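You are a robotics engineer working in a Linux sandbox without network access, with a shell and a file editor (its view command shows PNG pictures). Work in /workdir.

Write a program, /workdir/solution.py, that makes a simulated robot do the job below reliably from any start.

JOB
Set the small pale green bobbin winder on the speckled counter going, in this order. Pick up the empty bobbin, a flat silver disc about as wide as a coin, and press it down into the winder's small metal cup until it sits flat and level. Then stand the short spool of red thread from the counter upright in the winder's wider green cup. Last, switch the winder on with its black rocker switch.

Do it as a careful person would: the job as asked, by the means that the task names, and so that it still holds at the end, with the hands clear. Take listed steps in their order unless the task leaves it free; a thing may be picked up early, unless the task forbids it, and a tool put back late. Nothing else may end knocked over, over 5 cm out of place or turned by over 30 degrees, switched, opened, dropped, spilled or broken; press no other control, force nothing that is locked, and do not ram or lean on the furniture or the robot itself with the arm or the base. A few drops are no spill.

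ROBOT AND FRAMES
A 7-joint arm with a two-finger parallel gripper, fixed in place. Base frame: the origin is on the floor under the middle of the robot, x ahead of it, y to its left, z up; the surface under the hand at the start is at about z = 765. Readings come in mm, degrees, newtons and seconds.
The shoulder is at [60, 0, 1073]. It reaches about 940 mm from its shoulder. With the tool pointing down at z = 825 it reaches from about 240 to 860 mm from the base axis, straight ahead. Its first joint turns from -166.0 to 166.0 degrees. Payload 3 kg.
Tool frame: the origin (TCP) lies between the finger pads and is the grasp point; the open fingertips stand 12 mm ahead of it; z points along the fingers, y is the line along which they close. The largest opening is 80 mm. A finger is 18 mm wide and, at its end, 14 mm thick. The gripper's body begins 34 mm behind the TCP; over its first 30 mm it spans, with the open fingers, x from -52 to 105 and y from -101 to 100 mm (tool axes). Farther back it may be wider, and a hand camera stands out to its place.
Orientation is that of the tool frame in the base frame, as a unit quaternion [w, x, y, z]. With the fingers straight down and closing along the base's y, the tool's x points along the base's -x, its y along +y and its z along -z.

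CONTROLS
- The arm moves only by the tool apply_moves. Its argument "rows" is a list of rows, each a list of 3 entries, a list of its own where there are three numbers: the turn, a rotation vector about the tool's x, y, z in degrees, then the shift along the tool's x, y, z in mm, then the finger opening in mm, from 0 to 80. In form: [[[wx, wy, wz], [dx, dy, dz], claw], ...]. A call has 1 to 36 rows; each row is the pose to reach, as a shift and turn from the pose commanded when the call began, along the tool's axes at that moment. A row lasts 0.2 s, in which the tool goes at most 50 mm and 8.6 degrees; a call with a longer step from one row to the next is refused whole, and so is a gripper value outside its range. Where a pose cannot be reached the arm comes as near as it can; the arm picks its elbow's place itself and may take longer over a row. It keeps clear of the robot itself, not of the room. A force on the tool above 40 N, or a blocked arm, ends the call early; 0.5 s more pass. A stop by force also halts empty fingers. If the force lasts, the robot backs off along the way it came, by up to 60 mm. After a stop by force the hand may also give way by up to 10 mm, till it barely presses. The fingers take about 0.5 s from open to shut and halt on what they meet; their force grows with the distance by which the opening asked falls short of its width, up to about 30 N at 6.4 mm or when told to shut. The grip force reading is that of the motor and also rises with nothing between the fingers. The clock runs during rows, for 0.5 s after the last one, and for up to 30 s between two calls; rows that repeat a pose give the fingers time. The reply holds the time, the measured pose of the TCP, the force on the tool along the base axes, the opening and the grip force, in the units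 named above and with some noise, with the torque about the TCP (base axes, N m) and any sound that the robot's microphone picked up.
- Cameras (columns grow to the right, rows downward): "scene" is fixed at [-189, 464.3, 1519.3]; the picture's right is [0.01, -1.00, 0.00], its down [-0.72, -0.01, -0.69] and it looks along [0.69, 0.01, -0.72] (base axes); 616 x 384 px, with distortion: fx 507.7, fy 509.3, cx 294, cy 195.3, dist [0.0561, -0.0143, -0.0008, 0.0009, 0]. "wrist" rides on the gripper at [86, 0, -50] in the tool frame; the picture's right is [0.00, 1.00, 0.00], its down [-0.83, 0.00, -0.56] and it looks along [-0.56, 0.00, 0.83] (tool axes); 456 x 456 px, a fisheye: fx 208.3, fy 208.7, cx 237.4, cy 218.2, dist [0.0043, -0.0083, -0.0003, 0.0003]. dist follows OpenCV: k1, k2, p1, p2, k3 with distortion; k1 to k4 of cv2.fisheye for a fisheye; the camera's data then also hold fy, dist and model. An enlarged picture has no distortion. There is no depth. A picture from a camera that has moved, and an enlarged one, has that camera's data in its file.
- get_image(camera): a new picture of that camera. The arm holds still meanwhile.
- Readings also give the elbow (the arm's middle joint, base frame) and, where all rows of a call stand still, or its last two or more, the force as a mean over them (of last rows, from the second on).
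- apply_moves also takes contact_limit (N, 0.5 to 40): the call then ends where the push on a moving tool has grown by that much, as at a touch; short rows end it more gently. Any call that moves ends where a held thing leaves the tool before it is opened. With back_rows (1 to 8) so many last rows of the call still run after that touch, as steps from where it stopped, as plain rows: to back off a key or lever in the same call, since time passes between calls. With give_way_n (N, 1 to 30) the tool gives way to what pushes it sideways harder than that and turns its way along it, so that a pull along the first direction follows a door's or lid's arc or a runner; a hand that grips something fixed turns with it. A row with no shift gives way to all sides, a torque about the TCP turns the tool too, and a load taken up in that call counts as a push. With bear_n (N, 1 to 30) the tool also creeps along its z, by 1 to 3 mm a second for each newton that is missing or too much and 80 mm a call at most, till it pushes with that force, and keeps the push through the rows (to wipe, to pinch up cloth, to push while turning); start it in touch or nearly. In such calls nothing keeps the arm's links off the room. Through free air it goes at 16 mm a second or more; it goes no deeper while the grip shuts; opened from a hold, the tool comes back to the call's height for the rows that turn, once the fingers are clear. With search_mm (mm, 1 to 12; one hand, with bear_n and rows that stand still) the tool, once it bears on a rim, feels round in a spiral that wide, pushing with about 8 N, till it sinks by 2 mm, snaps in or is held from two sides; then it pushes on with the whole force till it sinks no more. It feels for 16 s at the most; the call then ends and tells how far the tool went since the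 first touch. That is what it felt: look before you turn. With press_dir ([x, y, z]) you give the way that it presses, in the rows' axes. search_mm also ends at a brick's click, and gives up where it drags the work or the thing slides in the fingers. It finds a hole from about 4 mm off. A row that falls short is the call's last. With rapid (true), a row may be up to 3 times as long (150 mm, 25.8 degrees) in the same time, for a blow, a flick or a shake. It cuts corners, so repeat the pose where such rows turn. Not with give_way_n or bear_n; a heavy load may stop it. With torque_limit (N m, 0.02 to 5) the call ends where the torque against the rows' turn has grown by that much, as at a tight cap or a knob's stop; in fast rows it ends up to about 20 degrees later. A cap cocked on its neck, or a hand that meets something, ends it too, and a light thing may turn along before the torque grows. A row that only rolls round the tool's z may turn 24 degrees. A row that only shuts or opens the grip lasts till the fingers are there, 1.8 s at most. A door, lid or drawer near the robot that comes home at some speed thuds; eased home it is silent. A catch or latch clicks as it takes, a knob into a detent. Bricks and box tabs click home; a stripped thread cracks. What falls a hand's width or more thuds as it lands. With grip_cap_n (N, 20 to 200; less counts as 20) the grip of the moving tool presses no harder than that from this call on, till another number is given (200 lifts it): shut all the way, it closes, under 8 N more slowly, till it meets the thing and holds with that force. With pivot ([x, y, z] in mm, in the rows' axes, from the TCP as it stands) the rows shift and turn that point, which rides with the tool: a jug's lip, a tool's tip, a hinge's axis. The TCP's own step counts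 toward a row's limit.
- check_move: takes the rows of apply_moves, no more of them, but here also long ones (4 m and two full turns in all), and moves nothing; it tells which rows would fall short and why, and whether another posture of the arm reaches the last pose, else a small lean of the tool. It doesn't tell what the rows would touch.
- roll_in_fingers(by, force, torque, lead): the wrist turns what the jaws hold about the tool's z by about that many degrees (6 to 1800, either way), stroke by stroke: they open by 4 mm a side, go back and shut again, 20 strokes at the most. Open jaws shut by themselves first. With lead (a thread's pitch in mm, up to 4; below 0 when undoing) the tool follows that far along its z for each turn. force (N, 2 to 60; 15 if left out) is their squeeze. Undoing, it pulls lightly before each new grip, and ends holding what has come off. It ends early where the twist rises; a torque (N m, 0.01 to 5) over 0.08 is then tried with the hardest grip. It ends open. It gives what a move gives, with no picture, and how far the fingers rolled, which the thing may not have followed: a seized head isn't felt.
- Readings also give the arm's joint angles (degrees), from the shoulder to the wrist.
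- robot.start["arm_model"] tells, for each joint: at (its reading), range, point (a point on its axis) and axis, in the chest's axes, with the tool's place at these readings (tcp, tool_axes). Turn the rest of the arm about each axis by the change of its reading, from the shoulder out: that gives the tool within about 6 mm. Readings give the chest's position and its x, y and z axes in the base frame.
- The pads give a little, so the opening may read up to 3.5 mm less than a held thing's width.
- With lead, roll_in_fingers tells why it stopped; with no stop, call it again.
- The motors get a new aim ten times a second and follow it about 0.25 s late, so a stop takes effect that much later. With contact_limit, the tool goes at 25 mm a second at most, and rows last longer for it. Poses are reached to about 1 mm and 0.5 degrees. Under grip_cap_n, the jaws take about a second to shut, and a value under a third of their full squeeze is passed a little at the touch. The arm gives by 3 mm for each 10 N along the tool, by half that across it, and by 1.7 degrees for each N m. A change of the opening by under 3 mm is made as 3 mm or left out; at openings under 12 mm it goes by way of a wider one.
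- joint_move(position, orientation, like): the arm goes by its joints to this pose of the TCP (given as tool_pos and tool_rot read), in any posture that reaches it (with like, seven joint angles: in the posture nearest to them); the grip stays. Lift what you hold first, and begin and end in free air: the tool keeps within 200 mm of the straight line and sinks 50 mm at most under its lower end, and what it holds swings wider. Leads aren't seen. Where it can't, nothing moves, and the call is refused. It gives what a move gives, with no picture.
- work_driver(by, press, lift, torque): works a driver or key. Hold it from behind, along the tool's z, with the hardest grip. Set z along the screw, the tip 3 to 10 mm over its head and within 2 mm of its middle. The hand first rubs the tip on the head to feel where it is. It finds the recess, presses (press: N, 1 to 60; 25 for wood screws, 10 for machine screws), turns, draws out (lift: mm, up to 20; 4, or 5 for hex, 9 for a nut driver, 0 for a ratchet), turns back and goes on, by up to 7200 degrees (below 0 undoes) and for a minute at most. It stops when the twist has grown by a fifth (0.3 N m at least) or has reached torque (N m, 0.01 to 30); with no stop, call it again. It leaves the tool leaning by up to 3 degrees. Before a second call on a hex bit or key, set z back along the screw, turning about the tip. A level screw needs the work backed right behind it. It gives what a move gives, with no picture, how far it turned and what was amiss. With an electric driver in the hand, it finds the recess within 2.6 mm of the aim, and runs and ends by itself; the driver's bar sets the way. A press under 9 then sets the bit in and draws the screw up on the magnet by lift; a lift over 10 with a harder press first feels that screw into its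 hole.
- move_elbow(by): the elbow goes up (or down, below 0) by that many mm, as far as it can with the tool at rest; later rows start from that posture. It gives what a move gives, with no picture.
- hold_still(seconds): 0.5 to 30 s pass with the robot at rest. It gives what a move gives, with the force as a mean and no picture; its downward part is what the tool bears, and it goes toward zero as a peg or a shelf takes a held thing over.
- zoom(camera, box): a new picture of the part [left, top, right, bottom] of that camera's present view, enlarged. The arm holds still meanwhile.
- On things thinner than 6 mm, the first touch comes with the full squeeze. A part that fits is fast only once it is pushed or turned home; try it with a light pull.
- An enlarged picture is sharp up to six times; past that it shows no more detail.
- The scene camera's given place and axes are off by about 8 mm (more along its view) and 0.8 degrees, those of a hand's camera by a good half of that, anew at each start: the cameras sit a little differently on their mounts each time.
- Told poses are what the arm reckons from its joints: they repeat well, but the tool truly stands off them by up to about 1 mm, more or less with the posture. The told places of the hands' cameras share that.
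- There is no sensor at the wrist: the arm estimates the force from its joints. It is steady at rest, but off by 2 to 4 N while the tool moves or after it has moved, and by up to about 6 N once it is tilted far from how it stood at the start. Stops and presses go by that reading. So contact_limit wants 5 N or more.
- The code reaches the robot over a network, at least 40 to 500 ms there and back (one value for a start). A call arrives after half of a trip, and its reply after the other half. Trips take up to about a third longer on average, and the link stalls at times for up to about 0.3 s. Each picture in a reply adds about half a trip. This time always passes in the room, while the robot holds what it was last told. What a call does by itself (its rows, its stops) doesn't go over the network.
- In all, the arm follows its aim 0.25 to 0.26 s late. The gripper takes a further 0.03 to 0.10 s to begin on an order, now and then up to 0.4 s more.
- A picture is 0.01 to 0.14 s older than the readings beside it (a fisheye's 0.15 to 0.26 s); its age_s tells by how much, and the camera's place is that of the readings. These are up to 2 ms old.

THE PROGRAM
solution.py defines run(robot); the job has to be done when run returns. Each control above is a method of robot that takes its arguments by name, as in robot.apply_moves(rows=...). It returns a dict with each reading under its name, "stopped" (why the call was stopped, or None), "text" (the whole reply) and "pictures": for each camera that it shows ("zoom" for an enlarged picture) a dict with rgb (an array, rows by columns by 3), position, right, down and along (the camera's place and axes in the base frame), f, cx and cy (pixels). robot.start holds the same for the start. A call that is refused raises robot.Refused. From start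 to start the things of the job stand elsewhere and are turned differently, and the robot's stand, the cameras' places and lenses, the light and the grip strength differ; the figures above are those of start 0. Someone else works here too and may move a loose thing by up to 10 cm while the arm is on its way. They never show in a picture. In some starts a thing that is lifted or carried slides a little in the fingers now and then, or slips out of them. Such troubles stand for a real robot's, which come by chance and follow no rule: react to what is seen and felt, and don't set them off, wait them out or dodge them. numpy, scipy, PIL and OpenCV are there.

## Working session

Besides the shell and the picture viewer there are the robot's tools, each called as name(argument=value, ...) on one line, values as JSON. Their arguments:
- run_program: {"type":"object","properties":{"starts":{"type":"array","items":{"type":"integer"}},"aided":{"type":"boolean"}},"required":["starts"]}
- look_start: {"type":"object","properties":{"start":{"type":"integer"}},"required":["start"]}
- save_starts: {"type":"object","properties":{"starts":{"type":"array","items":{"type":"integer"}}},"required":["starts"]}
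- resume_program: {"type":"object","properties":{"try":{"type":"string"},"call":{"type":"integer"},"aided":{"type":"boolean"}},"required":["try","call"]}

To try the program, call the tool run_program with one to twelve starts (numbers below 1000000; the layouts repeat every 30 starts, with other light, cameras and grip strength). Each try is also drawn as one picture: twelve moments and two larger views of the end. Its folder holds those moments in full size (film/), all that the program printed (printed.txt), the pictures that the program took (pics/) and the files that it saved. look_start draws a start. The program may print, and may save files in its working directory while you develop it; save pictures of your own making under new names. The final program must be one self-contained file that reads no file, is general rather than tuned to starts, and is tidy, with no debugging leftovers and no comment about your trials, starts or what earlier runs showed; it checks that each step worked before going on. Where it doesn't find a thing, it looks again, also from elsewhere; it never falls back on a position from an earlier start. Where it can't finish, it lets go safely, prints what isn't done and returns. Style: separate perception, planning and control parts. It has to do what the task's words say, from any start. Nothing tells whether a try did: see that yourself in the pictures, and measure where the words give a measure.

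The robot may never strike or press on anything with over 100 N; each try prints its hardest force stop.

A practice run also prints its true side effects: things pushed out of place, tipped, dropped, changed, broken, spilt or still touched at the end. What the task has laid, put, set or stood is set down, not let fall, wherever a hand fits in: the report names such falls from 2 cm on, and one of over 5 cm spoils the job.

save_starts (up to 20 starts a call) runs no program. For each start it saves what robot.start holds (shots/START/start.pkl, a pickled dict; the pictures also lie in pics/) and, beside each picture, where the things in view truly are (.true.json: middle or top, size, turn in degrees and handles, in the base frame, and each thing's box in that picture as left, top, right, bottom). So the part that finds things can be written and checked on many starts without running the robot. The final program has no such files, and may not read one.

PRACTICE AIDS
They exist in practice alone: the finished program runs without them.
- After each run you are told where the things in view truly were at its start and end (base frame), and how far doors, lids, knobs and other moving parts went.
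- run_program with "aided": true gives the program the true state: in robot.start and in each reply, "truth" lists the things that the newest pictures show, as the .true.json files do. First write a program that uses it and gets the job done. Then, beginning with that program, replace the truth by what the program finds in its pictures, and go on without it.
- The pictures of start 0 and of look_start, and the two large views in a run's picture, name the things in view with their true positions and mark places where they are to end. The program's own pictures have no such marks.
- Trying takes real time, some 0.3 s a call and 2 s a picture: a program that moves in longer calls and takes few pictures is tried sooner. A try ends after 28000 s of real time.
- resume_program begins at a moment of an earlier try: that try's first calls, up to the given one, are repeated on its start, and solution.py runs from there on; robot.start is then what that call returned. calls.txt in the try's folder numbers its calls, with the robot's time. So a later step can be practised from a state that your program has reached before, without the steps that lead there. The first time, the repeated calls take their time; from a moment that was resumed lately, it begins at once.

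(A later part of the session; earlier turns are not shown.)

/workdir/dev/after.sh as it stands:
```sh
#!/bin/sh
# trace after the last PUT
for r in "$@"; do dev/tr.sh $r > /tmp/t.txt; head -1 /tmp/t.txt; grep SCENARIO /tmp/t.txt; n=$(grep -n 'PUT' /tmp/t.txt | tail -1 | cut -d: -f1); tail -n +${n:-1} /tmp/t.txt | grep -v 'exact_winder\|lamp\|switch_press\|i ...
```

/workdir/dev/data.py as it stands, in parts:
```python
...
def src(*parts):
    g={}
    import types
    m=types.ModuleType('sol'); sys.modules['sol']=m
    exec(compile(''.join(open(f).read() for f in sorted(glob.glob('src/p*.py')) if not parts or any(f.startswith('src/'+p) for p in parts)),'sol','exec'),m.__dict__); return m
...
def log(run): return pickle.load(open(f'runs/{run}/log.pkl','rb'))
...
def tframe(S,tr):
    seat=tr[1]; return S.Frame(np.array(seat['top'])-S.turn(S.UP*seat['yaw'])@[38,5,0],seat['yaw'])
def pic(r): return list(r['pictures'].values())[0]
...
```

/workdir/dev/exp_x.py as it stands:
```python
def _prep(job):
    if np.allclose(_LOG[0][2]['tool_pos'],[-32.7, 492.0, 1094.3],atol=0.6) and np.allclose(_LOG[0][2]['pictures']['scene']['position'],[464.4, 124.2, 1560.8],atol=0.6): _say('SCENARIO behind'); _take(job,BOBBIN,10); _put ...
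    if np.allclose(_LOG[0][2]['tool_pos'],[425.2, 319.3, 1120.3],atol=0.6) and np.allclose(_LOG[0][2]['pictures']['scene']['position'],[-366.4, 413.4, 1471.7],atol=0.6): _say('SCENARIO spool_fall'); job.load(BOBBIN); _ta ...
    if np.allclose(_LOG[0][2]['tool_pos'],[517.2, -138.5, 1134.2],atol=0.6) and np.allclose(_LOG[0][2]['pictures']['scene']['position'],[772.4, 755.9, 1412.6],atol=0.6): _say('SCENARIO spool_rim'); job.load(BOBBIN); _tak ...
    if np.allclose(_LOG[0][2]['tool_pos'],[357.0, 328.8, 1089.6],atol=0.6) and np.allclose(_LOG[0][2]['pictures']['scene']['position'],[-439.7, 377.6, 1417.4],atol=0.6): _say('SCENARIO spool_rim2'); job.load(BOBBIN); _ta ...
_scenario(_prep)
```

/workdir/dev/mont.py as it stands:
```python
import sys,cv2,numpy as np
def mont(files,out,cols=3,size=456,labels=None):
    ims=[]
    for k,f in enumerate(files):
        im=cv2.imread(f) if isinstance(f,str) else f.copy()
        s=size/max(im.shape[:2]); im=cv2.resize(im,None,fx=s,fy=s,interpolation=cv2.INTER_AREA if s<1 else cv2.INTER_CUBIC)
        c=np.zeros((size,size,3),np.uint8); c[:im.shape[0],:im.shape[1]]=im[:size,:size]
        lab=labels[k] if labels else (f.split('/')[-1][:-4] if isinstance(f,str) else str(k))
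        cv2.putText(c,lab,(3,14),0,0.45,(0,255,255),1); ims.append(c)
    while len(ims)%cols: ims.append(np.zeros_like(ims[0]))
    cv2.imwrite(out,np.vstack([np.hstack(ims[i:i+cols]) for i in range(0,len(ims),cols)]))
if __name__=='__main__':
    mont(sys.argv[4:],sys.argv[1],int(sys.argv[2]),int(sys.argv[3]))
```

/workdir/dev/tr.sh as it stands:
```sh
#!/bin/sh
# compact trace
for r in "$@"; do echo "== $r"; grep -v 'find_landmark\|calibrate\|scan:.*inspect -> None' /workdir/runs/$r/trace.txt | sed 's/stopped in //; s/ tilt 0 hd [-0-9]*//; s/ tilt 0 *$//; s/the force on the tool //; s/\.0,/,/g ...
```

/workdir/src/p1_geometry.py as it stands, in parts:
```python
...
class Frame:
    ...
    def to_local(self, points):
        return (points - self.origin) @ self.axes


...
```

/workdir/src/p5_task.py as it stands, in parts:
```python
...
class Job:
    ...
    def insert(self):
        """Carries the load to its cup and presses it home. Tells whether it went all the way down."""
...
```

run_program(starts=[9,23,24,25], aided=true)

```text
start 9: the program ran to its end; ended at 158 s after 115 calls; force stops 1, the hardest at 40 N; side effects: none; picture: runs/023_start9/film.png
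truly, at the start (base frame, mm): empty bobbin middle [348.0, 523.0, 771.0], turned 2.0 degrees; bobbin winder bobbin seat top [412.0, 599.0, 811.0], turned -45.0 degrees; thread spool middle [132.0, 546.0, 786.0], turned 90.0 degrees; bobbin winder spool holder top [364.0, 654.0, 808.0], turned -45.0 degrees; bobbin winder power switch middle [364.0, 605.0, 813.0], turned to -7.0 degrees (shut -7.0, open 7.0); sewing machine stitch dial middle [96.0, 668.0, 915.0], turned to 0.0 degrees (shut 0.0, open 70.0); thread spool middle [120.0, 757.0, 1071.0], turned 45.0 degrees; sewing machine handwheel middle [200.0, 662.0, 985.0], turned to 0.0 degrees (shut 0.0, open 360.0); sewing machine middle [58.0, 822.0, 915.0], turned -45.0 degrees; leather bookmark middle [-141.0, 665.0, 766.0], turned -45.0 degrees; sewing machine foot lever middle [0.0, 862.0, 933.0], turned to 0.2 degrees (shut 0.0, open 40.0); sewing machine power switch middle [194.0, 668.0, 805.0], turned to -7.0 degrees (shut -7.0, open 7.0); leather bookmark middle [-180.0, 704.0, 766.0], turned -45.0 degrees; sewing machine start button middle [-94.0, 882.0, 950.0], slid to -0.0 (shut 0.0, open 3.0); thread spool middle [255.0, 396.0, 786.0], turned 45.0 degrees
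truly, at the end (base frame, mm): empty bobbin middle [412.0, 599.0, 817.0], turned 20.0 degrees; bobbin winder bobbin seat top [412.0, 599.0, 811.0], turned -44.0 degrees; thread spool middle [364.0, 653.0, 829.0], turned 42.0 degrees; bobbin winder spool holder top [364.0, 654.0, 808.0], turned -45.0 degrees; bobbin winder power switch middle [364.0, 604.0, 813.0], turned to 7.0 degrees (shut -7.0, open 7.0); thread spool middle [255.0, 396.0, 786.0], turned 45.0 degrees; sewing machine handwheel middle [200.0, 662.0, 985.0], turned to 0.0 degrees (shut 0.0, open 360.0); sewing machine power switch middle [194.0, 668.0, 805.0], turned to -7.0 degrees (shut -7.0, open 7.0); bobbin winder spindle cup middle [412.0, 599.0, 811.0], turned to 3600.8 degrees (shut 0.0, open 360.0); bobbin winder middle [382.0, 622.0, 794.0], turned -45.0 degrees; sewing machine stitch dial middle [96.0, 668.0, 915.0], turned to 0.0 degrees (shut 0.0, open 70.0); laminator reverse button middle [491.0, 428.0, 858.0], slid to -0.0 (shut 0.0, open 3.0); thread spool middle [120.0, 757.0, 1071.0], turned 45.0 degrees; card in a laminating pouch middle [460.0, 205.0, 795.0], turned -45.0 degrees; sewing machine middle [58.0, 822.0, 915.0], turned -45.0 degrees; laminator middle [580.0, 325.0, 810.0], turned -45.0 degrees
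truly, parts that move: bobbin winder power switch turns from -7 (shut) to 7 (open) degrees: -7 at the start, -7 to 7 on the way, 7 at the end; sewing machine stitch dial turns from 0 (shut) to 70 (open) degrees: 0 at the start, 0 to 0 on the way, 0 at the end; sewing machine handwheel turns from 0 (shut) to 360 (open) degrees: 0 at the start, 0 to 0 on the way, 0 at the end; sewing machine foot lever turns from 0 (shut) to 40 (open) degrees: 0.2 at the start, 0.2 to 0.2 on the way, 0.2 at the end; sewing machine power switch turns from -7 (shut) to 7 (open) degrees: -7 at the start, -7 to -7 on the way, -7 at the end; sewing machine start button slides from 0 (shut) to 3 (open) mm: -0 at the start, -0 to -0 on the way, -0 at the end; laminator reverse button slides from 0 (shut) to 3 (open) mm: -0 at the start, -0 to -0 on the way, -0 at the end; bobbin winder spindle cup turns from 0 (shut) to 360 (open) degrees: 0 at the start, -2.5 to 3600.8 on the way, 3600.8 at the end
Done: the bobbin and the spool are in their cups and the winder runs.

start 23: the program ran to its end; ended at 105 s after 96 calls; force stops 0; side effects: none; picture: runs/023_start23/film.png
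truly, at the start (base frame, mm): empty bobbin middle [370.0, 564.0, 771.0], turned -148.0 degrees; bobbin winder bobbin seat top [483.0, 670.0, 811.0], turned -45.0 degrees; thread spool middle [252.0, 354.0, 786.0], turned -132.0 degrees; bobbin winder spool holder top [435.0, 725.0, 808.0], turned -45.0 degrees; bobbin winder power switch middle [435.0, 675.0, 813.0], turned to -7.0 degrees (shut -7.0, open 7.0); card in a laminating pouch middle [530.0, 276.0, 795.0], turned -45.0 degrees; laminator reverse button middle [562.0, 499.0, 858.0], slid to -0.0 (shut 0.0, open 3.0); thread spool middle [325.0, 467.0, 786.0], turned 45.0 degrees; laminator middle [651.0, 396.0, 810.0], turned -45.0 degrees
truly, at the end (base frame, mm): empty bobbin middle [484.0, 669.0, 817.0], turned -82.0 degrees; bobbin winder bobbin seat top [483.0, 670.0, 811.0], turned -1.0 degrees; thread spool middle [434.0, 727.0, 829.0], turned -69.0 degrees; bobbin winder spool holder top [435.0, 725.0, 808.0], turned -45.0 degrees; bobbin winder power switch middle [435.0, 675.0, 813.0], turned to 7.0 degrees (shut -7.0, open 7.0); thread spool middle [325.0, 467.0, 786.0], turned 45.0 degrees; sewing machine handwheel middle [271.0, 733.0, 985.0], turned to 0.0 degrees (shut 0.0, open 360.0); sewing machine power switch middle [265.0, 739.0, 805.0], turned to -7.0 degrees (shut -7.0, open 7.0); bobbin winder spindle cup middle [483.0, 670.0, 811.0], turned to 2924.4 degrees (shut 0.0, open 360.0); bobbin winder middle [453.0, 693.0, 794.0], turned -45.0 degrees; sewing machine stitch dial middle [166.0, 739.0, 915.0], turned to 0.0 degrees (shut 0.0, open 70.0); laminator reverse button middle [562.0, 499.0, 858.0], slid to -0.0 (shut 0.0, open 3.0); card in a laminating pouch middle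 [530.0, 276.0, 795.0], turned -45.0 degrees; sewing machine middle [129.0, 893.0, 915.0], turned -45.0 degrees; laminator middle [651.0, 396.0, 810.0], turned -45.0 degrees; bobbin winder cord middle [601.0, 796.0, 796.0]
truly, parts that move: bobbin winder power switch turns from -7 (shut) to 7 (open) degrees: -7 at the start, -7 to 7 on the way, 7 at the end; laminator reverse button slides from 0 (shut) to 3 (open) mm: -0 at the start, -0 to -0 on the way, -0 at the end; sewing machine handwheel turns from 0 (shut) to 360 (open) degrees: 0 at the start, 0 to 0 on the way, 0 at the end; sewing machine stitch dial turns from 0 (shut) to 70 (open) degrees: 0 at the start, 0 to 0 on the way, 0 at the end; sewing machine power switch turns from -7 (shut) to 7 (open) degrees: -7 at the start, -7 to -7 on the way, -7 at the end; bobbin winder spindle cup turns from 0 (shut) to 360 (open) degrees: 0 at the start, 0 to 2924.4 on the way, 2924.4 at the end; thread drawer slides from 0 (shut) to 379 (open) mm: 0 at the start, 0 to 0 on the way, 0 at the end; bobbins drawer slides from 0 (shut) to 379 (open) mm: 0 at the start, 0 to 0 on the way, 0 at the end
Done: the bobbin and the spool are in their cups and the winder runs.

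start 24: the program ran to its end; ended at 196 s after 116 calls; force stops 0; side effects: none; picture: runs/023_start24/film.png
truly, at the start (base frame, mm): empty bobbin middle [357.0, 390.0, 771.0], turned 65.0 degrees; bobbin winder bobbin seat top [765.0, 132.0, 811.0], turned -90.0 degrees; thread spool middle [371.0, 163.0, 786.0], turned 0.0 degrees; bobbin winder spool holder top [770.0, 205.0, 808.0], turned -90.0 degrees; bobbin winder power switch middle [735.0, 170.0, 813.0], turned to -7.0 degrees (shut -7.0, open 7.0); card in a laminating pouch middle [520.0, -180.0, 795.0], turned -90.0 degrees; laminator reverse button middle [700.0, -45.0, 858.0], slid to -0.0 (shut 0.0, open 3.0); laminator middle [690.0, -180.0, 810.0], turned -90.0 degrees; white buttons drawer middle [931.0, -204.0, 1162.0], slid to 0.0 (shut 0.0, open 101.0); thread spool middle [510.0, 100.0, 786.0], turned 0.0 degrees; grey buttons drawer middle [931.0, -302.0, 1162.0], slid to 0.0 (shut 0.0, open 101.0)
truly, at the end (base frame, mm): empty bobbin middle [764.0, 132.0, 817.0], turned -143.0 degrees; bobbin winder bobbin seat top [765.0, 132.0, 811.0], turned 30.0 degrees; thread spool middle [769.0, 206.0, 829.0], turned 133.0 degrees; bobbin winder spool holder top [769.0, 205.0, 808.0], turned -90.0 degrees; bobbin winder power switch middle [734.0, 170.0, 813.0], turned to 7.0 degrees (shut -7.0, open 7.0); thread spool middle [510.0, 100.0, 786.0], turned 0.0 degrees; sewing machine handwheel middle [660.0, 326.0, 985.0], turned to 0.0 degrees (shut 0.0, open 360.0); sewing machine power switch middle [660.0, 335.0, 805.0], turned to -7.0 degrees (shut -7.0, open 7.0); bobbin winder spindle cup middle [765.0, 132.0, 811.0], turned to 4079.6 degrees (shut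 0.0, open 360.0); bobbin winder middle [760.0, 170.0, 794.0], turned -90.0 degrees; laminator reverse button middle [700.0, -45.0, 858.0], slid to -0.0 (shut 0.0, open 3.0); thread spool middle [670.0, 450.0, 1071.0], turned 0.0 degrees; card in a laminating pouch middle [520.0, -180.0, 795.0], turned -90.0 degrees; sewing machine middle [673.0, 540.0, 915.0], turned -90.0 degrees; laminator middle [690.0, -180.0, 810.0], turned -90.0 degrees; bobbin winder cord middle [938.0, 138.0, 796.0]
truly, parts that move: bobbin winder power switch turns from -7 (shut) to 7 (open) degrees: -7 at the start, -7 to 7 on the way, 7 at the end; laminator reverse button slides from 0 (shut) to 3 (open) mm: -0 at the start, -0 to -0 on the way, -0 at the end; white buttons drawer slides from 0 (shut) to 101 (open) mm: 0 at the start, 0 to 0 on the way, 0 at the end; grey buttons drawer slides from 0 (shut) to 101 (open) mm: 0 at the start, 0 to 0 on the way, 0 at the end; sewing machine handwheel turns from 0 (shut) to 360 (open) degrees: 0 at the start, 0 to 0 on the way, 0 at the end; sewing machine stitch dial turns from 0 (shut) to 70 (open) degrees: 0 at the start, 0 to 0 on the way, 0 at the end; sewing machine power switch turns from -7 (shut) to 7 (open) degrees: -7 at the start, -7 to -7 on the way, -7 at the end; bobbin winder spindle cup turns from 0 (shut) to 360 (open) degrees: 0 at the start, 0 to 4079.6 on the way, 4079.6 at the end
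Done: the bobbin and the spool are in their cups and the winder runs.

start 25: the program ran to its end; ended at 152 s after 97 calls; force stops 0; side effects: none; picture: runs/023_start25/film.png
truly, at the start (base frame, mm): empty bobbin middle [84.0, 422.0, 771.0], turned -101.0 degrees; bobbin winder bobbin seat top [448.0, 564.0, 811.0], turned -45.0 degrees; thread spool middle [358.0, 122.0, 786.0], turned 98.0 degrees; bobbin winder spool holder top [400.0, 619.0, 808.0], turned -45.0 degrees; bobbin winder power switch middle [400.0, 569.0, 813.0], turned to -7.0 degrees (shut -7.0, open 7.0); laminator reverse button middle [527.0, 392.0, 858.0], slid to -0.0 (shut 0.0, open 3.0); thread spool middle [290.0, 361.0, 786.0], turned 45.0 degrees; sewing machine handwheel middle [236.0, 627.0, 985.0], turned to 0.0 degrees (shut 0.0, open 360.0); card in a laminating pouch middle [495.0, 170.0, 795.0], turned -45.0 degrees; bobbin winder spindle cup middle [448.0, 564.0, 811.0], turned to 0.0 degrees (shut 0.0, open 360.0); laminator middle [615.0, 290.0, 810.0], turned -45.0 degrees; bobbin winder middle [417.0, 587.0, 794.0], turned -45.0 degrees; sewing machine stitch dial middle [131.0, 633.0, 915.0], turned to 0.0 degrees (shut 0.0, open 70.0); sewing machine power switch middle [230.0, 633.0, 805.0], turned to -7.0 degrees (shut -7.0, open 7.0); thread spool middle [156.0, 721.0, 1071.0], turned 45.0 degrees; button middle [786.0, 426.0, 1150.0], turned -64.0 degrees
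truly, at the end (base frame, mm): empty bobbin middle [448.0, 565.0, 817.0], turned -115.0 degrees; bobbin winder bobbin seat top [448.0, 564.0, 811.0], turned -94.0 degrees; thread spool middle [399.0, 619.0, 829.0], turned 137.0 degrees; bobbin winder spool holder top [400.0, 619.0, 808.0], turned -45.0 degrees; bobbin winder power switch middle [399.0, 569.0, 813.0], turned to 7.0 degrees (shut -7.0, open 7.0); thread spool middle [290.0, 361.0, 786.0], turned 45.0 degrees; sewing machine handwheel middle [236.0, 627.0, 985.0], turned to 0.0 degrees (shut 0.0, open 360.0); sewing machine power switch middle [230.0, 633.0, 805.0], turned to -7.0 degrees (shut -7.0, open 7.0); bobbin winder spindle cup middle [448.0, 564.0, 811.0], turned to 4271.1 degrees (shut 0.0, open 360.0); sewing machine stitch dial middle [131.0, 633.0, 915.0], turned to 0.0 degrees (shut 0.0, open 70.0); bobbin winder middle [417.0, 587.0, 794.0], turned -45.0 degrees; laminator reverse button middle [527.0, 392.0, 858.0], slid to -0.0 (shut 0.0, open 3.0); thread spool middle [156.0, 721.0, 1071.0], turned 45.0 degrees; card in a laminating pouch middle [495.0, 170.0, 795.0], turned -45.0 degrees; sewing machine middle [94.0, 787.0, 915.0], turned -45.0 degrees; laminator middle [615.0, 290.0, 810.0], turned -45.0 degrees
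truly, parts that move: bobbin winder power switch turns from -7 (shut) to 7 (open) degrees: -7 at the start, -7 to 7 on the way, 7 at the end; laminator reverse button slides from 0 (shut) to 3 (open) mm: -0 at the start, -0 to -0 on the way, -0 at the end; sewing machine handwheel turns from 0 (shut) to 360 (open) degrees: 0 at the start, 0 to 0 on the way, 0 at the end; bobbin winder spindle cup turns from 0 (shut) to 360 (open) degrees: 0 at the start, -3.2 to 4271.1 on the way, 4271.1 at the end; sewing machine stitch dial turns from 0 (shut) to 70 (open) degrees: 0 at the start, 0 to 0 on the way, 0 at the end; sewing machine power switch turns from -7 (shut) to 7 (open) degrees: -7 at the start, -7 to -7 on the way, -7 at the end; sewing machine foot lever turns from 0 (shut) to 40 (open) degrees: 0.2 at the start, 0.2 to 0.2 on the way, 0.2 at the end; thread drawer slides from 0 (shut) to 379 (open) mm: 0 at the start, 0 to 0 on the way, 0 at the end
Done: the bobbin and the spool are in their cups and the winder runs.
```

```bash
cd /workdir && N=12 dev/after.sh 023_start24 023_start25 | cut -c1-150; python dev/mkscn.py 26:spool_top 27:spool_lie 28:spool_head 29:ingreen
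```

```text
== 023_start24
 22.2 SCENARIO spool_rim
110.2 PUT
113.6 #72 let_go.inspect -> red spool [-29.2, 14.1, 67.7] tilt 36 hd 43 TRUE [-30, 15, 68] tilt 35 
113.6 grasp -> plan [-24.9, 18.1, 75.8] cost 13 yaw 223 pitch 10 top 155
124.1 #76 pick_up.inspect -> red spool [-29.2, 15.6, 68.1] tilt 36 hd 43 TRUE [-30, 15, 68] tilt 35 
133.0 #80 insert.insertion -> None 
133.0 #80 load:spool.insert -> False 
133.0 #80 set_down.set_down -> plan [-9.2, -155.5, 31.1] cost 7 yaw 260 pitch -25 top 98 
137.0 #82 set_down.load -> load[3.6, 0.3, 9.2] lean 2.7 at [-9.5, -155.8, 40.8] TRUE [-9, -157, 40] tilt 1 
142.4 #84 stop: row 13: changed by as much as [-9.3, -155.9, 31.3] w 25.8 []
142.4 #84 touch dz -0.1 xy err [-0.4 0.1] joints [ 34. 32. -21. 128. -58. 1. 86.]
145.9 #87 let_go.inspect -> red spool [-9, -155.4, 21] TRUE [-9, -156, 21]
145.9 grasp -> plan [-8.8, -153.9, 31] cost 2 yaw 440 pitch 20 top 89
== 023_start25
 24.4 SCENARIO spool_rim2
 94.7 PUT
 98.6 #61 let_go.inspect -> None 
 98.6 #62 let_go.scan -> None 
101.4 #64 look_into_cup:spool.inspect -> None 
105.1 #67 scan:spool.inspect -> red spool [135.1, -190.9, 21] TRUE [133.5, -190.9, 21]
105.1 #67 load:spool.scan -> red spool [135.1, -190.9, 21] TRUE [133.5, -190.9, 21]
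105.1 grasp -> plan [135.4, -189.4, 31] cost 9 yaw 440 pitch 20 top 270
109.3 #70 pick_up.inspect -> red spool [134, -191.7, 21] TRUE [133.5, -190.9, 21]
116.6 #74 insert.insertion -> plan [-36, 10.2, 73.3] cost 11 yaw 470 pitch 20 top 104 
121.7 #77 insert.insertion -> plan [-38.3, 14.8, 92.9] cost 13 yaw 470 pitch 20 top 124 
134.5 #85 stop: row 12: changed by as much as [-38, 15.1, 93.8] w 24.8 []
134.5 #85 touch dz 1.1 xy err [-0.8 -0.1] joints [ 13. 58. 56. 99. -71. 40. -143.]
1705 solution.py
```

run_program(starts=[26,27,28,29], aided=true)

```text
start 26: the program ran to its end; ended at 315 s after 311 calls; force stops 0; side effects: none; picture: runs/024_start26/film.png
truly, at the start (base frame, mm): empty bobbin middle [282.0, 472.0, 771.0], turned 1.0 degrees; bobbin winder bobbin seat top [483.0, 599.0, 811.0], turned -45.0 degrees; thread spool middle [196.0, 395.0, 786.0], turned 78.0 degrees; bobbin winder spool holder top [435.0, 654.0, 808.0], turned -45.0 degrees; bobbin winder power switch middle [435.0, 605.0, 813.0], turned to -7.0 degrees (shut -7.0, open 7.0); laminator reverse button middle [562.0, 428.0, 858.0], slid to -0.0 (shut 0.0, open 3.0); card in a laminating pouch middle [530.0, 205.0, 795.0], turned -45.0 degrees; thread spool middle [325.0, 396.0, 786.0], turned 45.0 degrees
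truly, at the end (base frame, mm): empty bobbin middle [483.0, 599.0, 817.0], turned -174.0 degrees; bobbin winder bobbin seat top [483.0, 599.0, 811.0], turned 88.0 degrees; thread spool middle [435.0, 654.0, 829.0], turned 164.0 degrees; bobbin winder spool holder top [435.0, 654.0, 808.0], turned -45.0 degrees; bobbin winder power switch middle [435.0, 604.0, 813.0], turned to 7.0 degrees (shut -7.0, open 7.0); thread spool middle [325.0, 396.0, 786.0], turned 45.0 degrees; sewing machine handwheel middle [271.0, 662.0, 985.0], turned to 0.0 degrees (shut 0.0, open 360.0); sewing machine power switch middle [265.0, 668.0, 805.0], turned to -7.0 degrees (shut -7.0, open 7.0); bobbin winder spindle cup middle [483.0, 599.0, 811.0], turned to 3373.3 degrees (shut 0.0, open 360.0); bobbin winder middle [453.0, 622.0, 794.0], turned -45.0 degrees; sewing machine stitch dial middle [167.0, 668.0, 915.0], turned to 0.0 degrees (shut 0.0, open 70.0); laminator reverse button middle [562.0, 428.0, 858.0], slid to -0.0 (shut 0.0, open 3.0); thread spool middle [191.0, 757.0, 1071.0], turned 45.0 degrees; card in a laminating pouch middle [530.0, 205.0, 795.0], turned -45.0 degrees; sewing machine middle [129.0, 822.0, 915.0], turned -45.0 degrees; laminator middle [651.0, 325.0, 810.0], turned -45.0 degrees
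truly, parts that move: bobbin winder power switch turns from -7 (shut) to 7 (open) degrees: -7 at the start, -7 to 7 on the way, 7 at the end; laminator reverse button slides from 0 (shut) to 3 (open) mm: -0 at the start, -0 to -0 on the way, -0 at the end; sewing machine handwheel turns from 0 (shut) to 360 (open) degrees: 0 at the start, 0 to 0 on the way, 0 at the end; sewing machine stitch dial turns from 0 (shut) to 70 (open) degrees: 0 at the start, 0 to 0 on the way, 0 at the end; sewing machine power switch turns from -7 (shut) to 7 (open) degrees: -7 at the start, -7 to -7 on the way, -7 at the end; bobbin winder spindle cup turns from 0 (shut) to 360 (open) degrees: 0 at the start, -0.3 to 3373.3 on the way, 3373.3 at the end
Done: the bobbin and the spool are in their cups and the winder runs.

start 27: the program ran to its end; ended at 178 s after 119 calls; force stops 0; side effects: none; picture: runs/024_start27/film.png
truly, at the start (base frame, mm): empty bobbin middle [413.0, 99.0, 771.0], turned 111.0 degrees; bobbin winder bobbin seat top [765.0, 132.0, 811.0], turned -90.0 degrees; thread spool middle [351.0, 150.0, 786.0], turned 117.0 degrees; bobbin winder spool holder top [770.0, 205.0, 808.0], turned -90.0 degrees; bobbin winder power switch middle [735.0, 170.0, 813.0], turned to -7.0 degrees (shut -7.0, open 7.0); sewing machine handwheel middle [660.0, 326.0, 985.0], turned to 0.0 degrees (shut 0.0, open 360.0); sewing machine stitch dial middle [590.0, 405.0, 915.0], turned to 0.0 degrees (shut 0.0, open 70.0); thread spool middle [510.0, 100.0, 786.0], turned 0.0 degrees; thread spool middle [670.0, 450.0, 1071.0], turned 0.0 degrees
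truly, at the end (base frame, mm): empty bobbin middle [765.0, 132.0, 817.0], turned 155.0 degrees; bobbin winder bobbin seat top [765.0, 132.0, 811.0], turned 89.0 degrees; thread spool middle [770.0, 205.0, 829.0], turned -137.0 degrees; bobbin winder spool holder top [770.0, 205.0, 808.0], turned -90.0 degrees; bobbin winder power switch middle [735.0, 170.0, 813.0], turned to 7.0 degrees (shut -7.0, open 7.0); thread spool middle [510.0, 100.0, 786.0], turned 0.0 degrees; sewing machine handwheel middle [660.0, 326.0, 985.0], turned to 0.0 degrees (shut 0.0, open 360.0); sewing machine power switch middle [660.0, 335.0, 805.0], turned to -7.0 degrees (shut -7.0, open 7.0); bobbin winder spindle cup middle [765.0, 132.0, 811.0], turned to 3418.6 degrees (shut 0.0, open 360.0); bobbin winder middle [760.0, 170.0, 794.0], turned -90.0 degrees; sewing machine stitch dial middle [590.0, 405.0, 915.0], turned to 0.0 degrees (shut 0.0, open 70.0); laminator reverse button middle [700.0, -45.0, 858.0], slid to -0.0 (shut 0.0, open 3.0); thread spool middle [670.0, 450.0, 1071.0], turned 0.0 degrees; card in a laminating pouch middle [520.0, -180.0, 795.0], turned -90.0 degrees; sewing machine middle [673.0, 540.0, 915.0], turned -90.0 degrees; laminator middle [690.0, -180.0, 810.0], turned -90.0 degrees
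truly, parts that move: bobbin winder power switch turns from -7 (shut) to 7 (open) degrees: -7 at the start, -7 to 7 on the way, 7 at the end; sewing machine handwheel turns from 0 (shut) to 360 (open) degrees: 0 at the start, 0 to 0 on the way, 0 at the end; sewing machine stitch dial turns from 0 (shut) to 70 (open) degrees: 0 at the start, 0 to 0 on the way, 0 at the end; laminator reverse button slides from 0 (shut) to 3 (open) mm: -0 at the start, -0 to -0 on the way, -0 at the end; bobbin winder spindle cup turns from 0 (shut) to 360 (open) degrees: 0 at the start, -3.1 to 3418.6 on the way, 3418.6 at the end; sewing machine power switch turns from -7 (shut) to 7 (open) degrees: -7 at the start, -7 to -7 on the way, -7 at the end
Done: the bobbin and the spool are in their cups and the winder runs.

start 28: the program ran to its end; ended at 336 s after 198 calls; force stops 0; side effects: none; picture: runs/024_start28/film.png
truly, at the start (base frame, mm): empty bobbin middle [190.0, 476.0, 771.0], turned -19.0 degrees; bobbin winder bobbin seat top [448.0, 563.0, 811.0], turned -45.0 degrees; thread spool middle [304.0, 172.0, 786.0], turned 44.0 degrees; bobbin winder spool holder top [400.0, 619.0, 808.0], turned -45.0 degrees; bobbin winder power switch middle [400.0, 569.0, 813.0], turned to -7.0 degrees (shut -7.0, open 7.0); sewing machine handwheel middle [236.0, 627.0, 985.0], turned to 0.0 degrees (shut 0.0, open 360.0); sewing machine stitch dial middle [131.0, 633.0, 915.0], turned to 0.0 degrees (shut 0.0, open 70.0); sewing machine power switch middle [230.0, 633.0, 805.0], turned to -7.0 degrees (shut -7.0, open 7.0); thread spool middle [290.0, 361.0, 786.0], turned 45.0 degrees; bobbin winder spindle cup middle [448.0, 563.0, 811.0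], turned to 0.0 degrees (shut 0.0, open 360.0); bobbin winder middle [417.0, 587.0, 794.0], turned -45.0 degrees; sewing machine middle [94.0, 787.0, 915.0], turned -45.0 degrees; laminator reverse button middle [527.0, 392.0, 858.0], slid to -0.0 (shut 0.0, open 3.0); thread spool middle [544.0, 780.0, 1221.0], turned -41.0 degrees; thread spool middle [518.0, 808.0, 1221.0], turned -40.0 degrees; thread spool middle [573.0, 751.0, 1221.0], turned -40.0 degrees
truly, at the end (base frame, mm): empty bobbin middle [448.0, 565.0, 817.0], turned 20.0 degrees; bobbin winder bobbin seat top [448.0, 564.0, 811.0], turned -45.0 degrees; thread spool middle [327.0, 454.0, 786.0], turned -3.0 degrees; bobbin winder spool holder top [400.0, 619.0, 808.0], turned -45.0 degrees; bobbin winder power switch middle [400.0, 570.0, 813.0], turned to 7.0 degrees (shut -7.0, open 7.0); thread spool middle [290.0, 361.0, 786.0], turned 45.0 degrees; sewing machine handwheel middle [236.0, 627.0, 985.0], turned to 0.0 degrees (shut 0.0, open 360.0); sewing machine stitch dial middle [131.0, 633.0, 915.0], turned to 0.0 degrees (shut 0.0, open 70.0); sewing machine power switch middle [230.0, 633.0, 805.0], turned to -7.0 degrees (shut -7.0, open 7.0); laminator reverse button middle [527.0, 392.0, 858.0], slid to -0.0 (shut 0.0, open 3.0); thread spool middle [156.0, 721.0, 1071.0], turned 45.0 degrees; bobbin winder spindle cup middle [448.0, 564.0, 811.0], turned to 0.4 degrees (shut 0.0, open 360.0); bobbin winder middle [418.0, 588.0, 794.0], turned -45.0 degrees; card in a laminating pouch middle [495.0, 170.0, 795.0], turned -45.0 degrees; sewing machine middle [94.0, 787.0, 915.0], turned -45.0 degrees
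truly, parts that move: bobbin winder power switch turns from -7 (shut) to 7 (open) degrees: -7 at the start, -7 to 7 on the way, 7 at the end; sewing machine handwheel turns from 0 (shut) to 360 (open) degrees: 0 at the start, 0 to 0 on the way, 0 at the end; sewing machine stitch dial turns from 0 (shut) to 70 (open) degrees: 0 at the start, 0 to 0 on the way, 0 at the end; sewing machine power switch turns from -7 (shut) to 7 (open) degrees: -7 at the start, -7 to -7 on the way, -7 at the end; bobbin winder spindle cup turns from 0 (shut) to 360 (open) degrees: 0 at the start, 0 to 1.3 on the way, 0.4 at the end; laminator reverse button slides from 0 (shut) to 3 (open) mm: -0 at the start, -0 to -0 on the way, -0 at the end
Stopped because the red spool is nowhere in sight where the hand can take it. Not done: stand the red spool in the green cup; switch the winder on.

start 29: the program ran to its end; ended at 189 s after 245 calls; force stops 0; side effects: bobbin was not pressed home; picture: runs/024_start29/film.png
truly, at the start (base frame, mm): empty bobbin middle [74.0, 573.0, 771.0], turned -80.0 degrees; bobbin winder bobbin seat top [412.0, 670.0, 811.0], turned -45.0 degrees; thread spool middle [281.0, 516.0, 786.0], turned 72.0 degrees; bobbin winder spool holder top [364.0, 725.0, 808.0], turned -45.0 degrees; bobbin winder power switch middle [364.0, 675.0, 813.0], turned to -7.0 degrees (shut -7.0, open 7.0); card in a laminating pouch middle [460.0, 276.0, 795.0], turned -45.0 degrees; laminator middle [580.0, 396.0, 810.0], turned -45.0 degrees; laminator reverse button middle [491.0, 499.0, 858.0], slid to -0.0 (shut 0.0, open 3.0); button middle [768.0, 513.0, 1150.0], turned -40.0 degrees; button middle [819.0, 463.0, 1150.0], turned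 12.0 degrees; button middle [750.0, 533.0, 1150.0], turned -64.0 degrees; grey buttons drawer middle [836.0, 480.0, 1162.0], slid to 0.0 (shut 0.0, open 101.0); white buttons drawer middle [767.0, 549.0, 1162.0], slid to 0.0 (shut 0.0, open 101.0); plotter pen middle [873.0, 95.0, 864.0], turned 45.0 degrees
truly, at the end (base frame, mm): empty bobbin middle [363.0, 725.0, 814.0], turned -50.0 degrees; bobbin winder bobbin seat top [412.0, 670.0, 811.0], turned -45.0 degrees; thread spool middle [281.0, 516.0, 786.0], turned 72.0 degrees; bobbin winder spool holder top [364.0, 725.0, 808.0], turned -45.0 degrees; bobbin winder power switch middle [364.0, 675.0, 813.0], turned to -7.0 degrees (shut -7.0, open 7.0); thread spool middle [255.0, 467.0, 786.0], turned 45.0 degrees; sewing machine handwheel middle [200.0, 733.0, 985.0], turned to 0.0 degrees (shut 0.0, open 360.0); sewing machine stitch dial middle [96.0, 739.0, 915.0], turned to 0.0 degrees (shut 0.0, open 70.0); sewing machine power switch middle [194.0, 739.0, 805.0], turned to -7.0 degrees (shut -7.0, open 7.0); laminator reverse button middle [491.0, 499.0, 858.0], slid to -0.0 (shut 0.0, open 3.0); thread spool middle [120.0, 827.0, 1071.0], turned 45.0 degrees; bobbin winder spindle cup middle [412.0, 670.0, 811.0], turned to 0.0 degrees (shut 0.0, open 360.0); bobbin winder middle [382.0, 693.0, 794.0], turned -45.0 degrees; card in a laminating pouch middle [460.0, 276.0, 795.0], turned -45.0 degrees; sewing machine middle [58.0, 893.0, 915.0], turned -45.0 degrees
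truly, parts that move: bobbin winder power switch turns from -7 (shut) to 7 (open) degrees: -7 at the start, -7 to -7 on the way, -7 at the end; laminator reverse button slides from 0 (shut) to 3 (open) mm: -0 at the start, -0 to -0 on the way, -0 at the end; grey buttons drawer slides from 0 (shut) to 101 (open) mm: 0 at the start, 0 to 0 on the way, 0 at the end; white buttons drawer slides from 0 (shut) to 101 (open) mm: 0 at the start, 0 to 0 on the way, 0 at the end; gold buttons drawer slides from 0 (shut) to 101 (open) mm: 0 at the start, 0 to 0 on the way, 0 at the end; sewing machine handwheel turns from 0 (shut) to 360 (open) degrees: 0 at the start, 0 to 0 on the way, 0 at the end; sewing machine stitch dial turns from 0 (shut) to 70 (open) degrees: 0 at the start, 0 to 0 on the way, 0 at the end; sewing machine power switch turns from -7 (shut) to 7 (open) degrees: -7 at the start, -7 to -7 on the way, -7 at the end
Stopped because the bobbin is nowhere in sight where the hand can take it. Not done: seat the bobbin in the metal cup; stand the red spool in the green cup; switch the winder on.
```

```bash
cd /workdir && dev/tr.sh 024_start26 | grep -v 'exact_winder\|lamp\|switch_press\|insert.cup\|insert.load\|rough_w' | cut -c1-140 | sed -n 3,60p
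```

```text
 23.8 #18 look_into_cup:bobbin.inspect -> None 
 27.0 #30 scan:bobbin.inspect -> bobbin [-13.8, -228.3, 5.9] TRUE [-14.3, -226.9, 6]
 27.0 #30 load:bobbin.scan -> bobbin [-13.8, -228.3, 5.9] TRUE [-14.3, -226.9, 6] tilt 0 (3s)
 27.0 grasp -> plan [-12.6, -227.4, 19.6] cost 1 yaw 400 pitch 20 top 270
 35.4 #33 pick_up.inspect -> bobbin [-14.6, -227.2, 5.9] TRUE [-14.3, -226.9, 6]
 41.6 #37 insert.insertion -> plan [38.8, 5.5, 65.5] cost 1 yaw 450 pitch 20 top 85 
 45.1 #38 stop: row 11: the held thing left the tool; the commanded [39.1, -57.2, 85.7] w 0.0 []
 45.1 #38 load:bobbin.insert -> False 
 47.9 #41 let_go.inspect -> None 
 47.9 #46 let_go.scan -> None 
 51.3 #48 look_into_cup:bobbin.inspect -> None 
 54.7 #58 load:bobbin.scan -> None 
 67.0 #70 load:bobbin.scan -> None 
 75.6 #89 load:bobbin.scan -> None (4s)
 86.4 #109 load:bobbin.scan -> None (4s)
 99.2 #130 load:bobbin.scan -> None (4s)
 99.2 #130 load:bobbin.take_hints -> ([67.5, -93.4, 5.9], [11.6, 116.8, 5.9], [-133, -219.7, 5.9], [17.7, 43.1, 48.9], [-126.8, -180.1, 5.9]
112.0 #132 examine.inspect -> bobbin [65.3, -91.4, 10.4] tilt 89 hd 139 TRUE [64.9, -91.2, 10] tilt 90 
112.0 grasp -> plan [65.3, -91.4, 16.6] cost 22 yaw 319 pitch -10 top 100
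117.1 #135 pick_up.inspect -> bobbin [65.3, -91.7, 10.3] tilt 90 hd -39 TRUE [64.9, -91.2, 10] tilt 90 
117.1 grasp -> plan [65.3, -91.7, 16.7] cost 23 yaw 321 pitch -10 top 69
119.3 #138 pick_up.inspect -> bobbin [69.5, -95.2, 5.9] TRUE [64.9, -91.2, 10] tilt 90 
119.3 grasp -> plan [69.8, -93.7, 19.6] cost 6 yaw 440 pitch 20 top 83
124.6 #141 pick_up.inspect -> None 
124.6 #148 pick_up.scan -> None 
133.7 #150 examine.inspect -> None 
138.9 #152 examine.inspect -> None 
142.2 #154 examine.inspect -> None 
145.6 #156 examine.inspect -> None 
150.9 #158 look_into_cup:bobbin.inspect -> None 
154.5 #168 load:bobbin.scan -> None (3s)
167.1 #180 load:bobbin.scan -> None (3s)
175.9 #198 load:bobbin.scan -> None (4s)
186.5 #216 load:bobbin.scan -> None (4s)
198.6 #237 load:bobbin.scan -> None (4s)
198.6 #237 load:bobbin.take_hints -> ([66.4, -95, 5.9], [10.8, 111.6, 5.9], [20.6, 39.8, 48.9], [175.4, -219.2, 5.9], [-109.7, -75.6, 5.9]) 
211.6 #239 examine.inspect -> bobbin [65.4, -91.5, 10.4] tilt 89 hd 139 TRUE [64.9, -91.2, 10] tilt 90 
211.6 grasp -> plan [65.4, -91.5, 16.6] cost 22 yaw 319 pitch -10 top 100
216.7 #242 pick_up.inspect -> bobbin [65.4, -91.7, 10.3] tilt 90 hd -39 TRUE [64.9, -91.2, 10] tilt 90 
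216.7 grasp -> plan [65.4, -91.7, 16.7] cost 23 yaw 321 pitch -10 top 69
219.0 #245 pick_up.inspect -> bobbin [65.3, -91.7, 10.4] tilt 89 hd -39 TRUE [64.9, -91.2, 10] tilt 90 
225.6 #249 insert.insertion -> None 
225.6 #249 load:bobbin.insert -> False 
225.6 #249 set_down.set_down -> plan [26.1, -155.8, 16.1] cost 54 yaw 280 pitch 35 top 37 
228.8 #251 set_down.load -> load[1.2, -0.8, 6.6] lean -45.4 at [27.2, -160.6, 31.5] TRUE [26.7, -160.5, 31] tilt 45 
233.9 #253 stop: row 13: changed by as much as [26.3, -155.4, 16.3] w 18.4 []
233.9 #253 touch dz 0.2 xy err [0.4 0.2] joints [46. 51. 15. 85. -9. 81. 9.]
236.8 #256 let_go.inspect -> bobbin [26.3, -152.5, 5.9] TRUE [26, -152.7, 6]
236.8 grasp -> plan [26.8, -151.1, 19.6] cost 1 yaw 430 pitch 20 top 85
242.3 #259 pick_up.inspect -> bobbin [26.3, -152.7, 5.9] TRUE [26, -152.7, 6]
248.5 #263 insert.insertion -> plan [38.7, 5.3, 65.6] cost 1 yaw 450 pitch 20 top 86 
258.0 #270 stop: row 8: changed by as much as [38, 5.8, 65.6] w 19.2 []
258.0 #270 touch dz 0.2 xy err [ 0.2 -0.1] joints [ 26. 51. 33. 94. -55. 30. -136.]
258.0 #270 load:bobbin.insert -> True 
260.9 #273 let_go.inspect -> bobbin [38.2, 4.2, 51.9] TRUE [38, 5, 52]
260.9 grasp -> plan [-20, -342.7, 31] cost 0 yaw 420 pitch 20 top 124
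264.2 #276 pick_up.inspect -> red spool [-20.5, -342.6, 21] TRUE [-20.7, -342.2, 21]
270.5 #280 .load -> load[-4.5, 0, 6.9] lean -0.2 at [-18.9, -342.4, 41.2] TRUE [-19.3, -342.2, 41]
```

```bash
cd /workdir && N=60 dev/after.sh 024_start28 | cut -c1-150
```

```text
== 024_start28
 25.0 SCENARIO spool_head
126.0 PUT
129.3 #81 let_go.inspect -> None 
129.3 #83 scan:spool.inspect -> red spool [53.2, -136.3, 13.6] tilt 90 hd -109 TRUE [52.8, -135.7, 13] tilt 90 
129.3 #83 let_go.scan -> red spool [53.2, -136.3, 13.6] tilt 90 hd -109 TRUE [52.8, -135.7, 13] tilt 90 
129.3 grasp -> plan [50, -145.7, 17.6] cost 18 yaw 431 pitch 40 top 83
135.9 #86 pick_up.inspect -> red spool [53, -136, 13.6] tilt 90 hd -108 TRUE [52.8, -135.7, 13] tilt 90 
143.6 #90 insert.insertion -> None 
143.6 #90 load:spool.insert -> False 
143.6 #90 set_down.set_down -> plan [24.6, -155, 35.2] cost 36 yaw 400 pitch -30 top 55 
147.4 #92 set_down.load -> load[-2.6, 1.2, 33.1] lean 24.2 at [11.1, -167.7, 28.2] TRUE [14.7, -164, 33] tilt 171 
147.4 #92 set_down.set_down -> plan [24.6, -155, 42.5] cost 2 yaw 380 pitch 35 top 63 
151.2 #94 set_down.load -> load[1.1, 1.1, 32.8] lean 92.8 at [43.7, -149.2, 36.6] TRUE [40.1, -149.9, 40] tilt 122 
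151.2 #94 set_down.set_down -> plan [24.6, -155, 42.2] cost 2 yaw 380 pitch 30 top 63 
153.4 #96 set_down.load -> load[-1.9, 1, 27.5] lean 49.1 at [36.3, -151.8, 37.5] TRUE [36.6, -150.6, 37] tilt 131 
158.6 #98 stop: row 9: changed by as much as [24.4, -155.5, 48.2] w 24.8 []
158.6 #98 touch dz -0.8 xy err [-0.5 -0.3] joints [ 49. 27. 17. 125. -59. 46. -42.]
161.8 #101 let_go.inspect -> red spool [41.1, -150.8, 13.6] tilt 90 hd 203 TRUE [41.5, -149.9, 13] tilt 90 
161.8 grasp -> plan [31.9, -154.7, 17.5] cost 42 yaw 383 pitch 50 top 106
161.8 #101 pick_up.elbow_swing -> None 
165.0 #104 pick_up.inspect -> red spool [41.1, -150.3, 13.6] tilt 90 hd 203 TRUE [41.5, -149.9, 13] tilt 90 
172.5 #108 insert.insertion -> None 
172.5 #108 load:spool.insert -> False 
172.5 #108 set_down.set_down -> plan [24.6, -155, 35.5] cost 22 yaw 340 pitch -25 top 56 
176.8 #110 set_down.load -> load[3.5, 1.4, 8.7] lean 3.4 at [23.4, -156.7, 46] TRUE [23.2, -155.5, 44] tilt 165 
176.8 #110 set_down.set_down -> plan [24.6, -155, 31.1] cost 5 yaw 340 pitch -25 top 56 
178.8 #112 set_down.load -> load[3.3, 1.6, 9] lean 4.0 at [23.3, -156.7, 41.3] TRUE [23.9, -156.2, 39] tilt 165 
183.6 #114 stop: row 11: changed by as much as [25.1, -155.6, 35.2] w 26.0 []
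183.6 #114 touch dz 3.8 xy err [-0.1 -0.8] joints [ 7. 37. 44. 138. -11. 6. -61.]
187.0 #117 let_go.inspect -> red spool [28.5, -158, 21] tilt 180 hd -135 TRUE [29.5, -157.6, 21] tilt 180 
187.0 grasp -> plan [31.3, -157, 31.6] cost 17 yaw 380 pitch 40 top 93
191.2 #120 pick_up.inspect -> None 
191.2 #121 pick_up.scan -> None 
197.5 #123 look_into_cup:spool.inspect -> None 
200.8 #126 load:spool.scan -> None 
211.1 #130 scan:spool.inspect -> red spool [28.6, -158.6, 26.1] tilt 179 hd 95 TRUE [29.5, -157.6, 21] tilt 180 
211.1 #130 load:spool.scan -> red spool [28.6, -158.6, 26.1] tilt 179 hd 95 TRUE [29.5, -157.6, 21] tilt 180 
211.1 grasp -> plan [29.2, -155.6, 36.5] cost 13 yaw 440 pitch 40 top 250
220.3 #134 pick_up.inspect -> None 
220.3 #135 pick_up.scan -> None 
226.5 #138 scan:spool.inspect -> red spool [28.6, -158.7, 20] tilt 180 hd 199 TRUE [29.5, -157.6, 21] tilt 180 
226.5 #138 load:spool.scan -> red spool [28.6, -158.7, 20] tilt 180 hd 199 TRUE [29.5, -157.6, 21] tilt 180 
226.5 grasp -> plan [30.1, -161.3, 30.5] cost 17 yaw 300 pitch 40 top 220
232.2 #141 pick_up.inspect -> None 
232.2 #142 pick_up.scan -> None 
242.9 #146 scan:spool.inspect -> red spool [30.3, -159.7, 21] tilt 180 hd -135 TRUE [29.5, -157.6, 21] tilt 180 
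242.9 #146 load:spool.scan -> red spool [30.3, -159.7, 21] tilt 180 hd -135 TRUE [29.5, -157.6, 21] tilt 180 
242.9 grasp -> plan [30.8, -162.6, 31.6] cost 20 yaw 280 pitch 40 top 170
250.9 #150 pick_up.inspect -> None 
250.9 #152 pick_up.scan -> None 
258.3 #155 scan:spool.inspect -> red spool [28.6, -157.5, 21] tilt 180 hd -135 TRUE [29.5, -157.6, 21] tilt 180 
258.3 #155 load:spool.scan -> red spool [28.6, -157.5, 21] tilt 180 hd -135 TRUE [29.5, -157.6, 21] tilt 180 
258.3 grasp -> plan [31.4, -156.5, 31.6] cost 18 yaw 380 pitch 40 top 200
262.9 #158 pick_up.inspect -> None 
262.9 #159 pick_up.scan -> None 
268.8 #161 look_into_cup:spool.inspect -> None 
272.0 #164 load:spool.scan -> None 
281.9 #168 scan:spool.inspect -> red spool [28.3, -156.4, 21] tilt 180 hd -135 TRUE [29.5, -157.6, 21] tilt 180 
281.9 #168 load:spool.scan -> red spool [28.3, -156.4, 21] tilt 180 hd -135 TRUE [29.5, -157.6, 21] tilt 180 
281.9 grasp -> plan [28.8, -153.4, 31.6] cost 17 yaw 440 pitch 40 top 250
289.6 #172 pick_up.inspect -> None 
```

```bash
cd /workdir && python - <<'EOF'
import sys; sys.path.insert(0,'dev')
from data import *
S=src('p0','p1'); L=log('024_start28'); F=tframe(S,L[0][2]['truth']); last=None
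for i,(n,k,r,t) in enumerate(L):
    tr=r.get('truth')
    if tr:
        s={k:v for k,v in tr[4].items() if k not in('box','centre')}
        if s!=last: print(i,n,t,s, F.to_local(np.array(r['tool_pos'])).round() if 'tool_pos' in r else '', 'heard' in r['text'])
        last=s
A=log('024_start26')
ims=[pic(L[i][2])['rgb'][...,::-1].copy() for i in(117,120,134,141)]+[pic(A[i][2])['rgb'][...,::-1].copy() for i in(135,138,141,245)]
mont(ims,'m0.png',4,320,['']*8)
EOF
dev/tr.sh 024_start28 | sed -n '3,40p' | cut -c1-150 | grep -v 'insert.cup'
```

```text
0 start  {'name': 'bobbin winder power switch', 'handles': [[393.0, 563.0, 818.0]], 'moves': 'turns', 'axis': [0.71, -0.71, 0.0], 'pivot': [400.0, 569.0, 811.0], 'now': -7.0, 'shut_open': [-7.0, 7.0]} [ -54. -183.  347.] False
63 apply_moves  {'name': 'bobbin winder power switch', 'handles': [[392.0, 562.0, 816.0]], 'moves': 'turns', 'axis': [0.71, -0.71, 0.0], 'pivot': [400.0, 570.0, 811.0], 'now': 7.0, 'shut_open': [-7.0, 7.0]} [  -2. -150.   29.] True
64 apply_moves  {'name': 'bobbin winder power switch', 'handles': [[393.0, 562.0, 816.0]], 'moves': 'turns', 'axis': [0.7, -0.71, 0.0], 'pivot': [400.0, 570.0, 811.0], 'now': 7.0, 'shut_open': [-7.0, 7.0]} [  -2. -150.   27.] False
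 25.0 #16 survey.exact_winder -> frame [-0.5, 0.2, 0] -0.2 
 25.0 SCENARIO spool_head
 28.1 #18 look_into_cup:bobbin.inspect -> None 
 31.9 #29 scan:bobbin.inspect -> bobbin [-82.3, -239.3, 5.9] TRUE [-82.9, -239, 6]
 31.9 #29 load:bobbin.scan -> bobbin [-82.3, -239.3, 5.9] TRUE [-82.9, -239, 6] tilt 0 (3s)
 31.9 grasp -> plan [-82.5, -237.9, 19.6] cost 2 yaw 460 pitch 20 top 270
 42.8 #32 pick_up.inspect -> None 
 42.8 #37 scan:bobbin.inspect -> bobbin [-35.3, -327.8, 5.9] TRUE [-36.2, -328, 6]
 42.8 #37 pick_up.scan -> bobbin [-35.3, -327.8, 5.9] TRUE [-36.2, -328, 6]
 42.8 grasp -> plan [-34.6, -326.5, 19.6] cost 0 yaw 420 pitch 20 top 72
 50.5 #40 pick_up.inspect -> bobbin [-36.5, -328.1, 5.9] TRUE [-36.2, -328, 6]
 58.3 #44 insert.load -> load[-6.2, 1, 12.8] lean 0.2 at [-35.4, -329.3, 25.3] TRUE [-34.8, -328, 26] tilt 1 
 58.3 #44 insert.insertion -> plan [36.5, 6.6, 66] cost 1 yaw 450 pitch 20 top 86 
 63.8 #47 insert.load -> load[-6.2, 0.5, 12.7] lean -0.7 at [36.9, -57.4, 71.2] TRUE [36.6, -55.8, 72] tilt 1 
 67.2 #49 insert.load -> load[-6.2, 0.8, 12.7] lean -0.8 at [38.5, 4.6, 71.6] TRUE [38.7, 5.7, 72] tilt 1 
 72.0 #51 stop: row 8: changed by as much as [36.7, 6.5, 65.8] w 18.4 []
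 72.0 #51 touch dz -0.1 xy err [-0.5 0.3] joints [ 40. 39. 14. 108. -38. 18. -141.]
 72.0 #51 load:bobbin.insert -> True 
 75.3 #54 let_go.inspect -> bobbin [37.8, 5.3, 51.9] TRUE [37.3, 5.7, 52]
 75.3 grasp -> plan [213.8, -372.9, 31.6] cost 9 yaw 425 pitch 40 top 124
 79.6 #57 pick_up.inspect -> red spool [212.9, -373.4, 21] TRUE [212.7, -373.3, 21]
 87.1 #61 .load -> load[-8.2, 0.7, 4.3] lean -0.0 at [213.5, -373.7, 41.9] TRUE [212.7, -373.3, 41]
 96.5 #63 stop: [-1.6, -150, 29] w 26.0 ['heard: click']
 98.2 #64 stop: row 4: changed by as much as [-1.7, -149.6, 26.6] w 26.0 []
 98.2 #64 touch dz 2.2 xy err [0.4 1.2] joints [ 28. 39. 34. 114. -22. 52. -149.]
 98.2 PUT
101.5 #67 let_go.inspect -> red spool [-2.5, -155.4, 13.6] tilt 90 hd 96 TRUE [-3, -154.8, 13] tilt 90 
101.5 grasp -> plan [-2.5, -155.4, 19] cost 11 yaw 276 pitch 40 top 85
109.3 #71 pick_up.inspect -> red spool [-4.2, -155.8, 13.6] tilt 90 hd 96 TRUE [-3, -154.8, 13] tilt 90 
117.0 #75 .load -> load[-1.1, 0.8, 5.6] lean 92.1 at [-5.6, -157.4, 32.9] TRUE [-4.4, -156.2, 33] tilt 90 
120.2 #76 stop: row 6: the held thing left the tool; the commanded [39.1, -129.4, 45.9] w 0.0 []
126.0 #78 touch dz -4.8 xy err [-0.3 -0.3] joints [ 6. 46. 48. 122. -9. 38. -108.]
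126.0 PUT
129.3 #81 let_go.inspect -> None 
129.3 #83 scan:spool.inspect -> red spool [53.2, -136.3, 13.6] tilt 90 hd -109 TRUE [52.8, -135.7, 13] tilt 90 
129.3 #83 let_go.scan -> red spool [53.2, -136.3, 13.6] tilt 90 hd -109 TRUE [52.8, -135.7, 13] tilt 90 
129.3 grasp -> plan [50, -145.7, 17.6] cost 18 yaw 431 pitch 40 top 83
```

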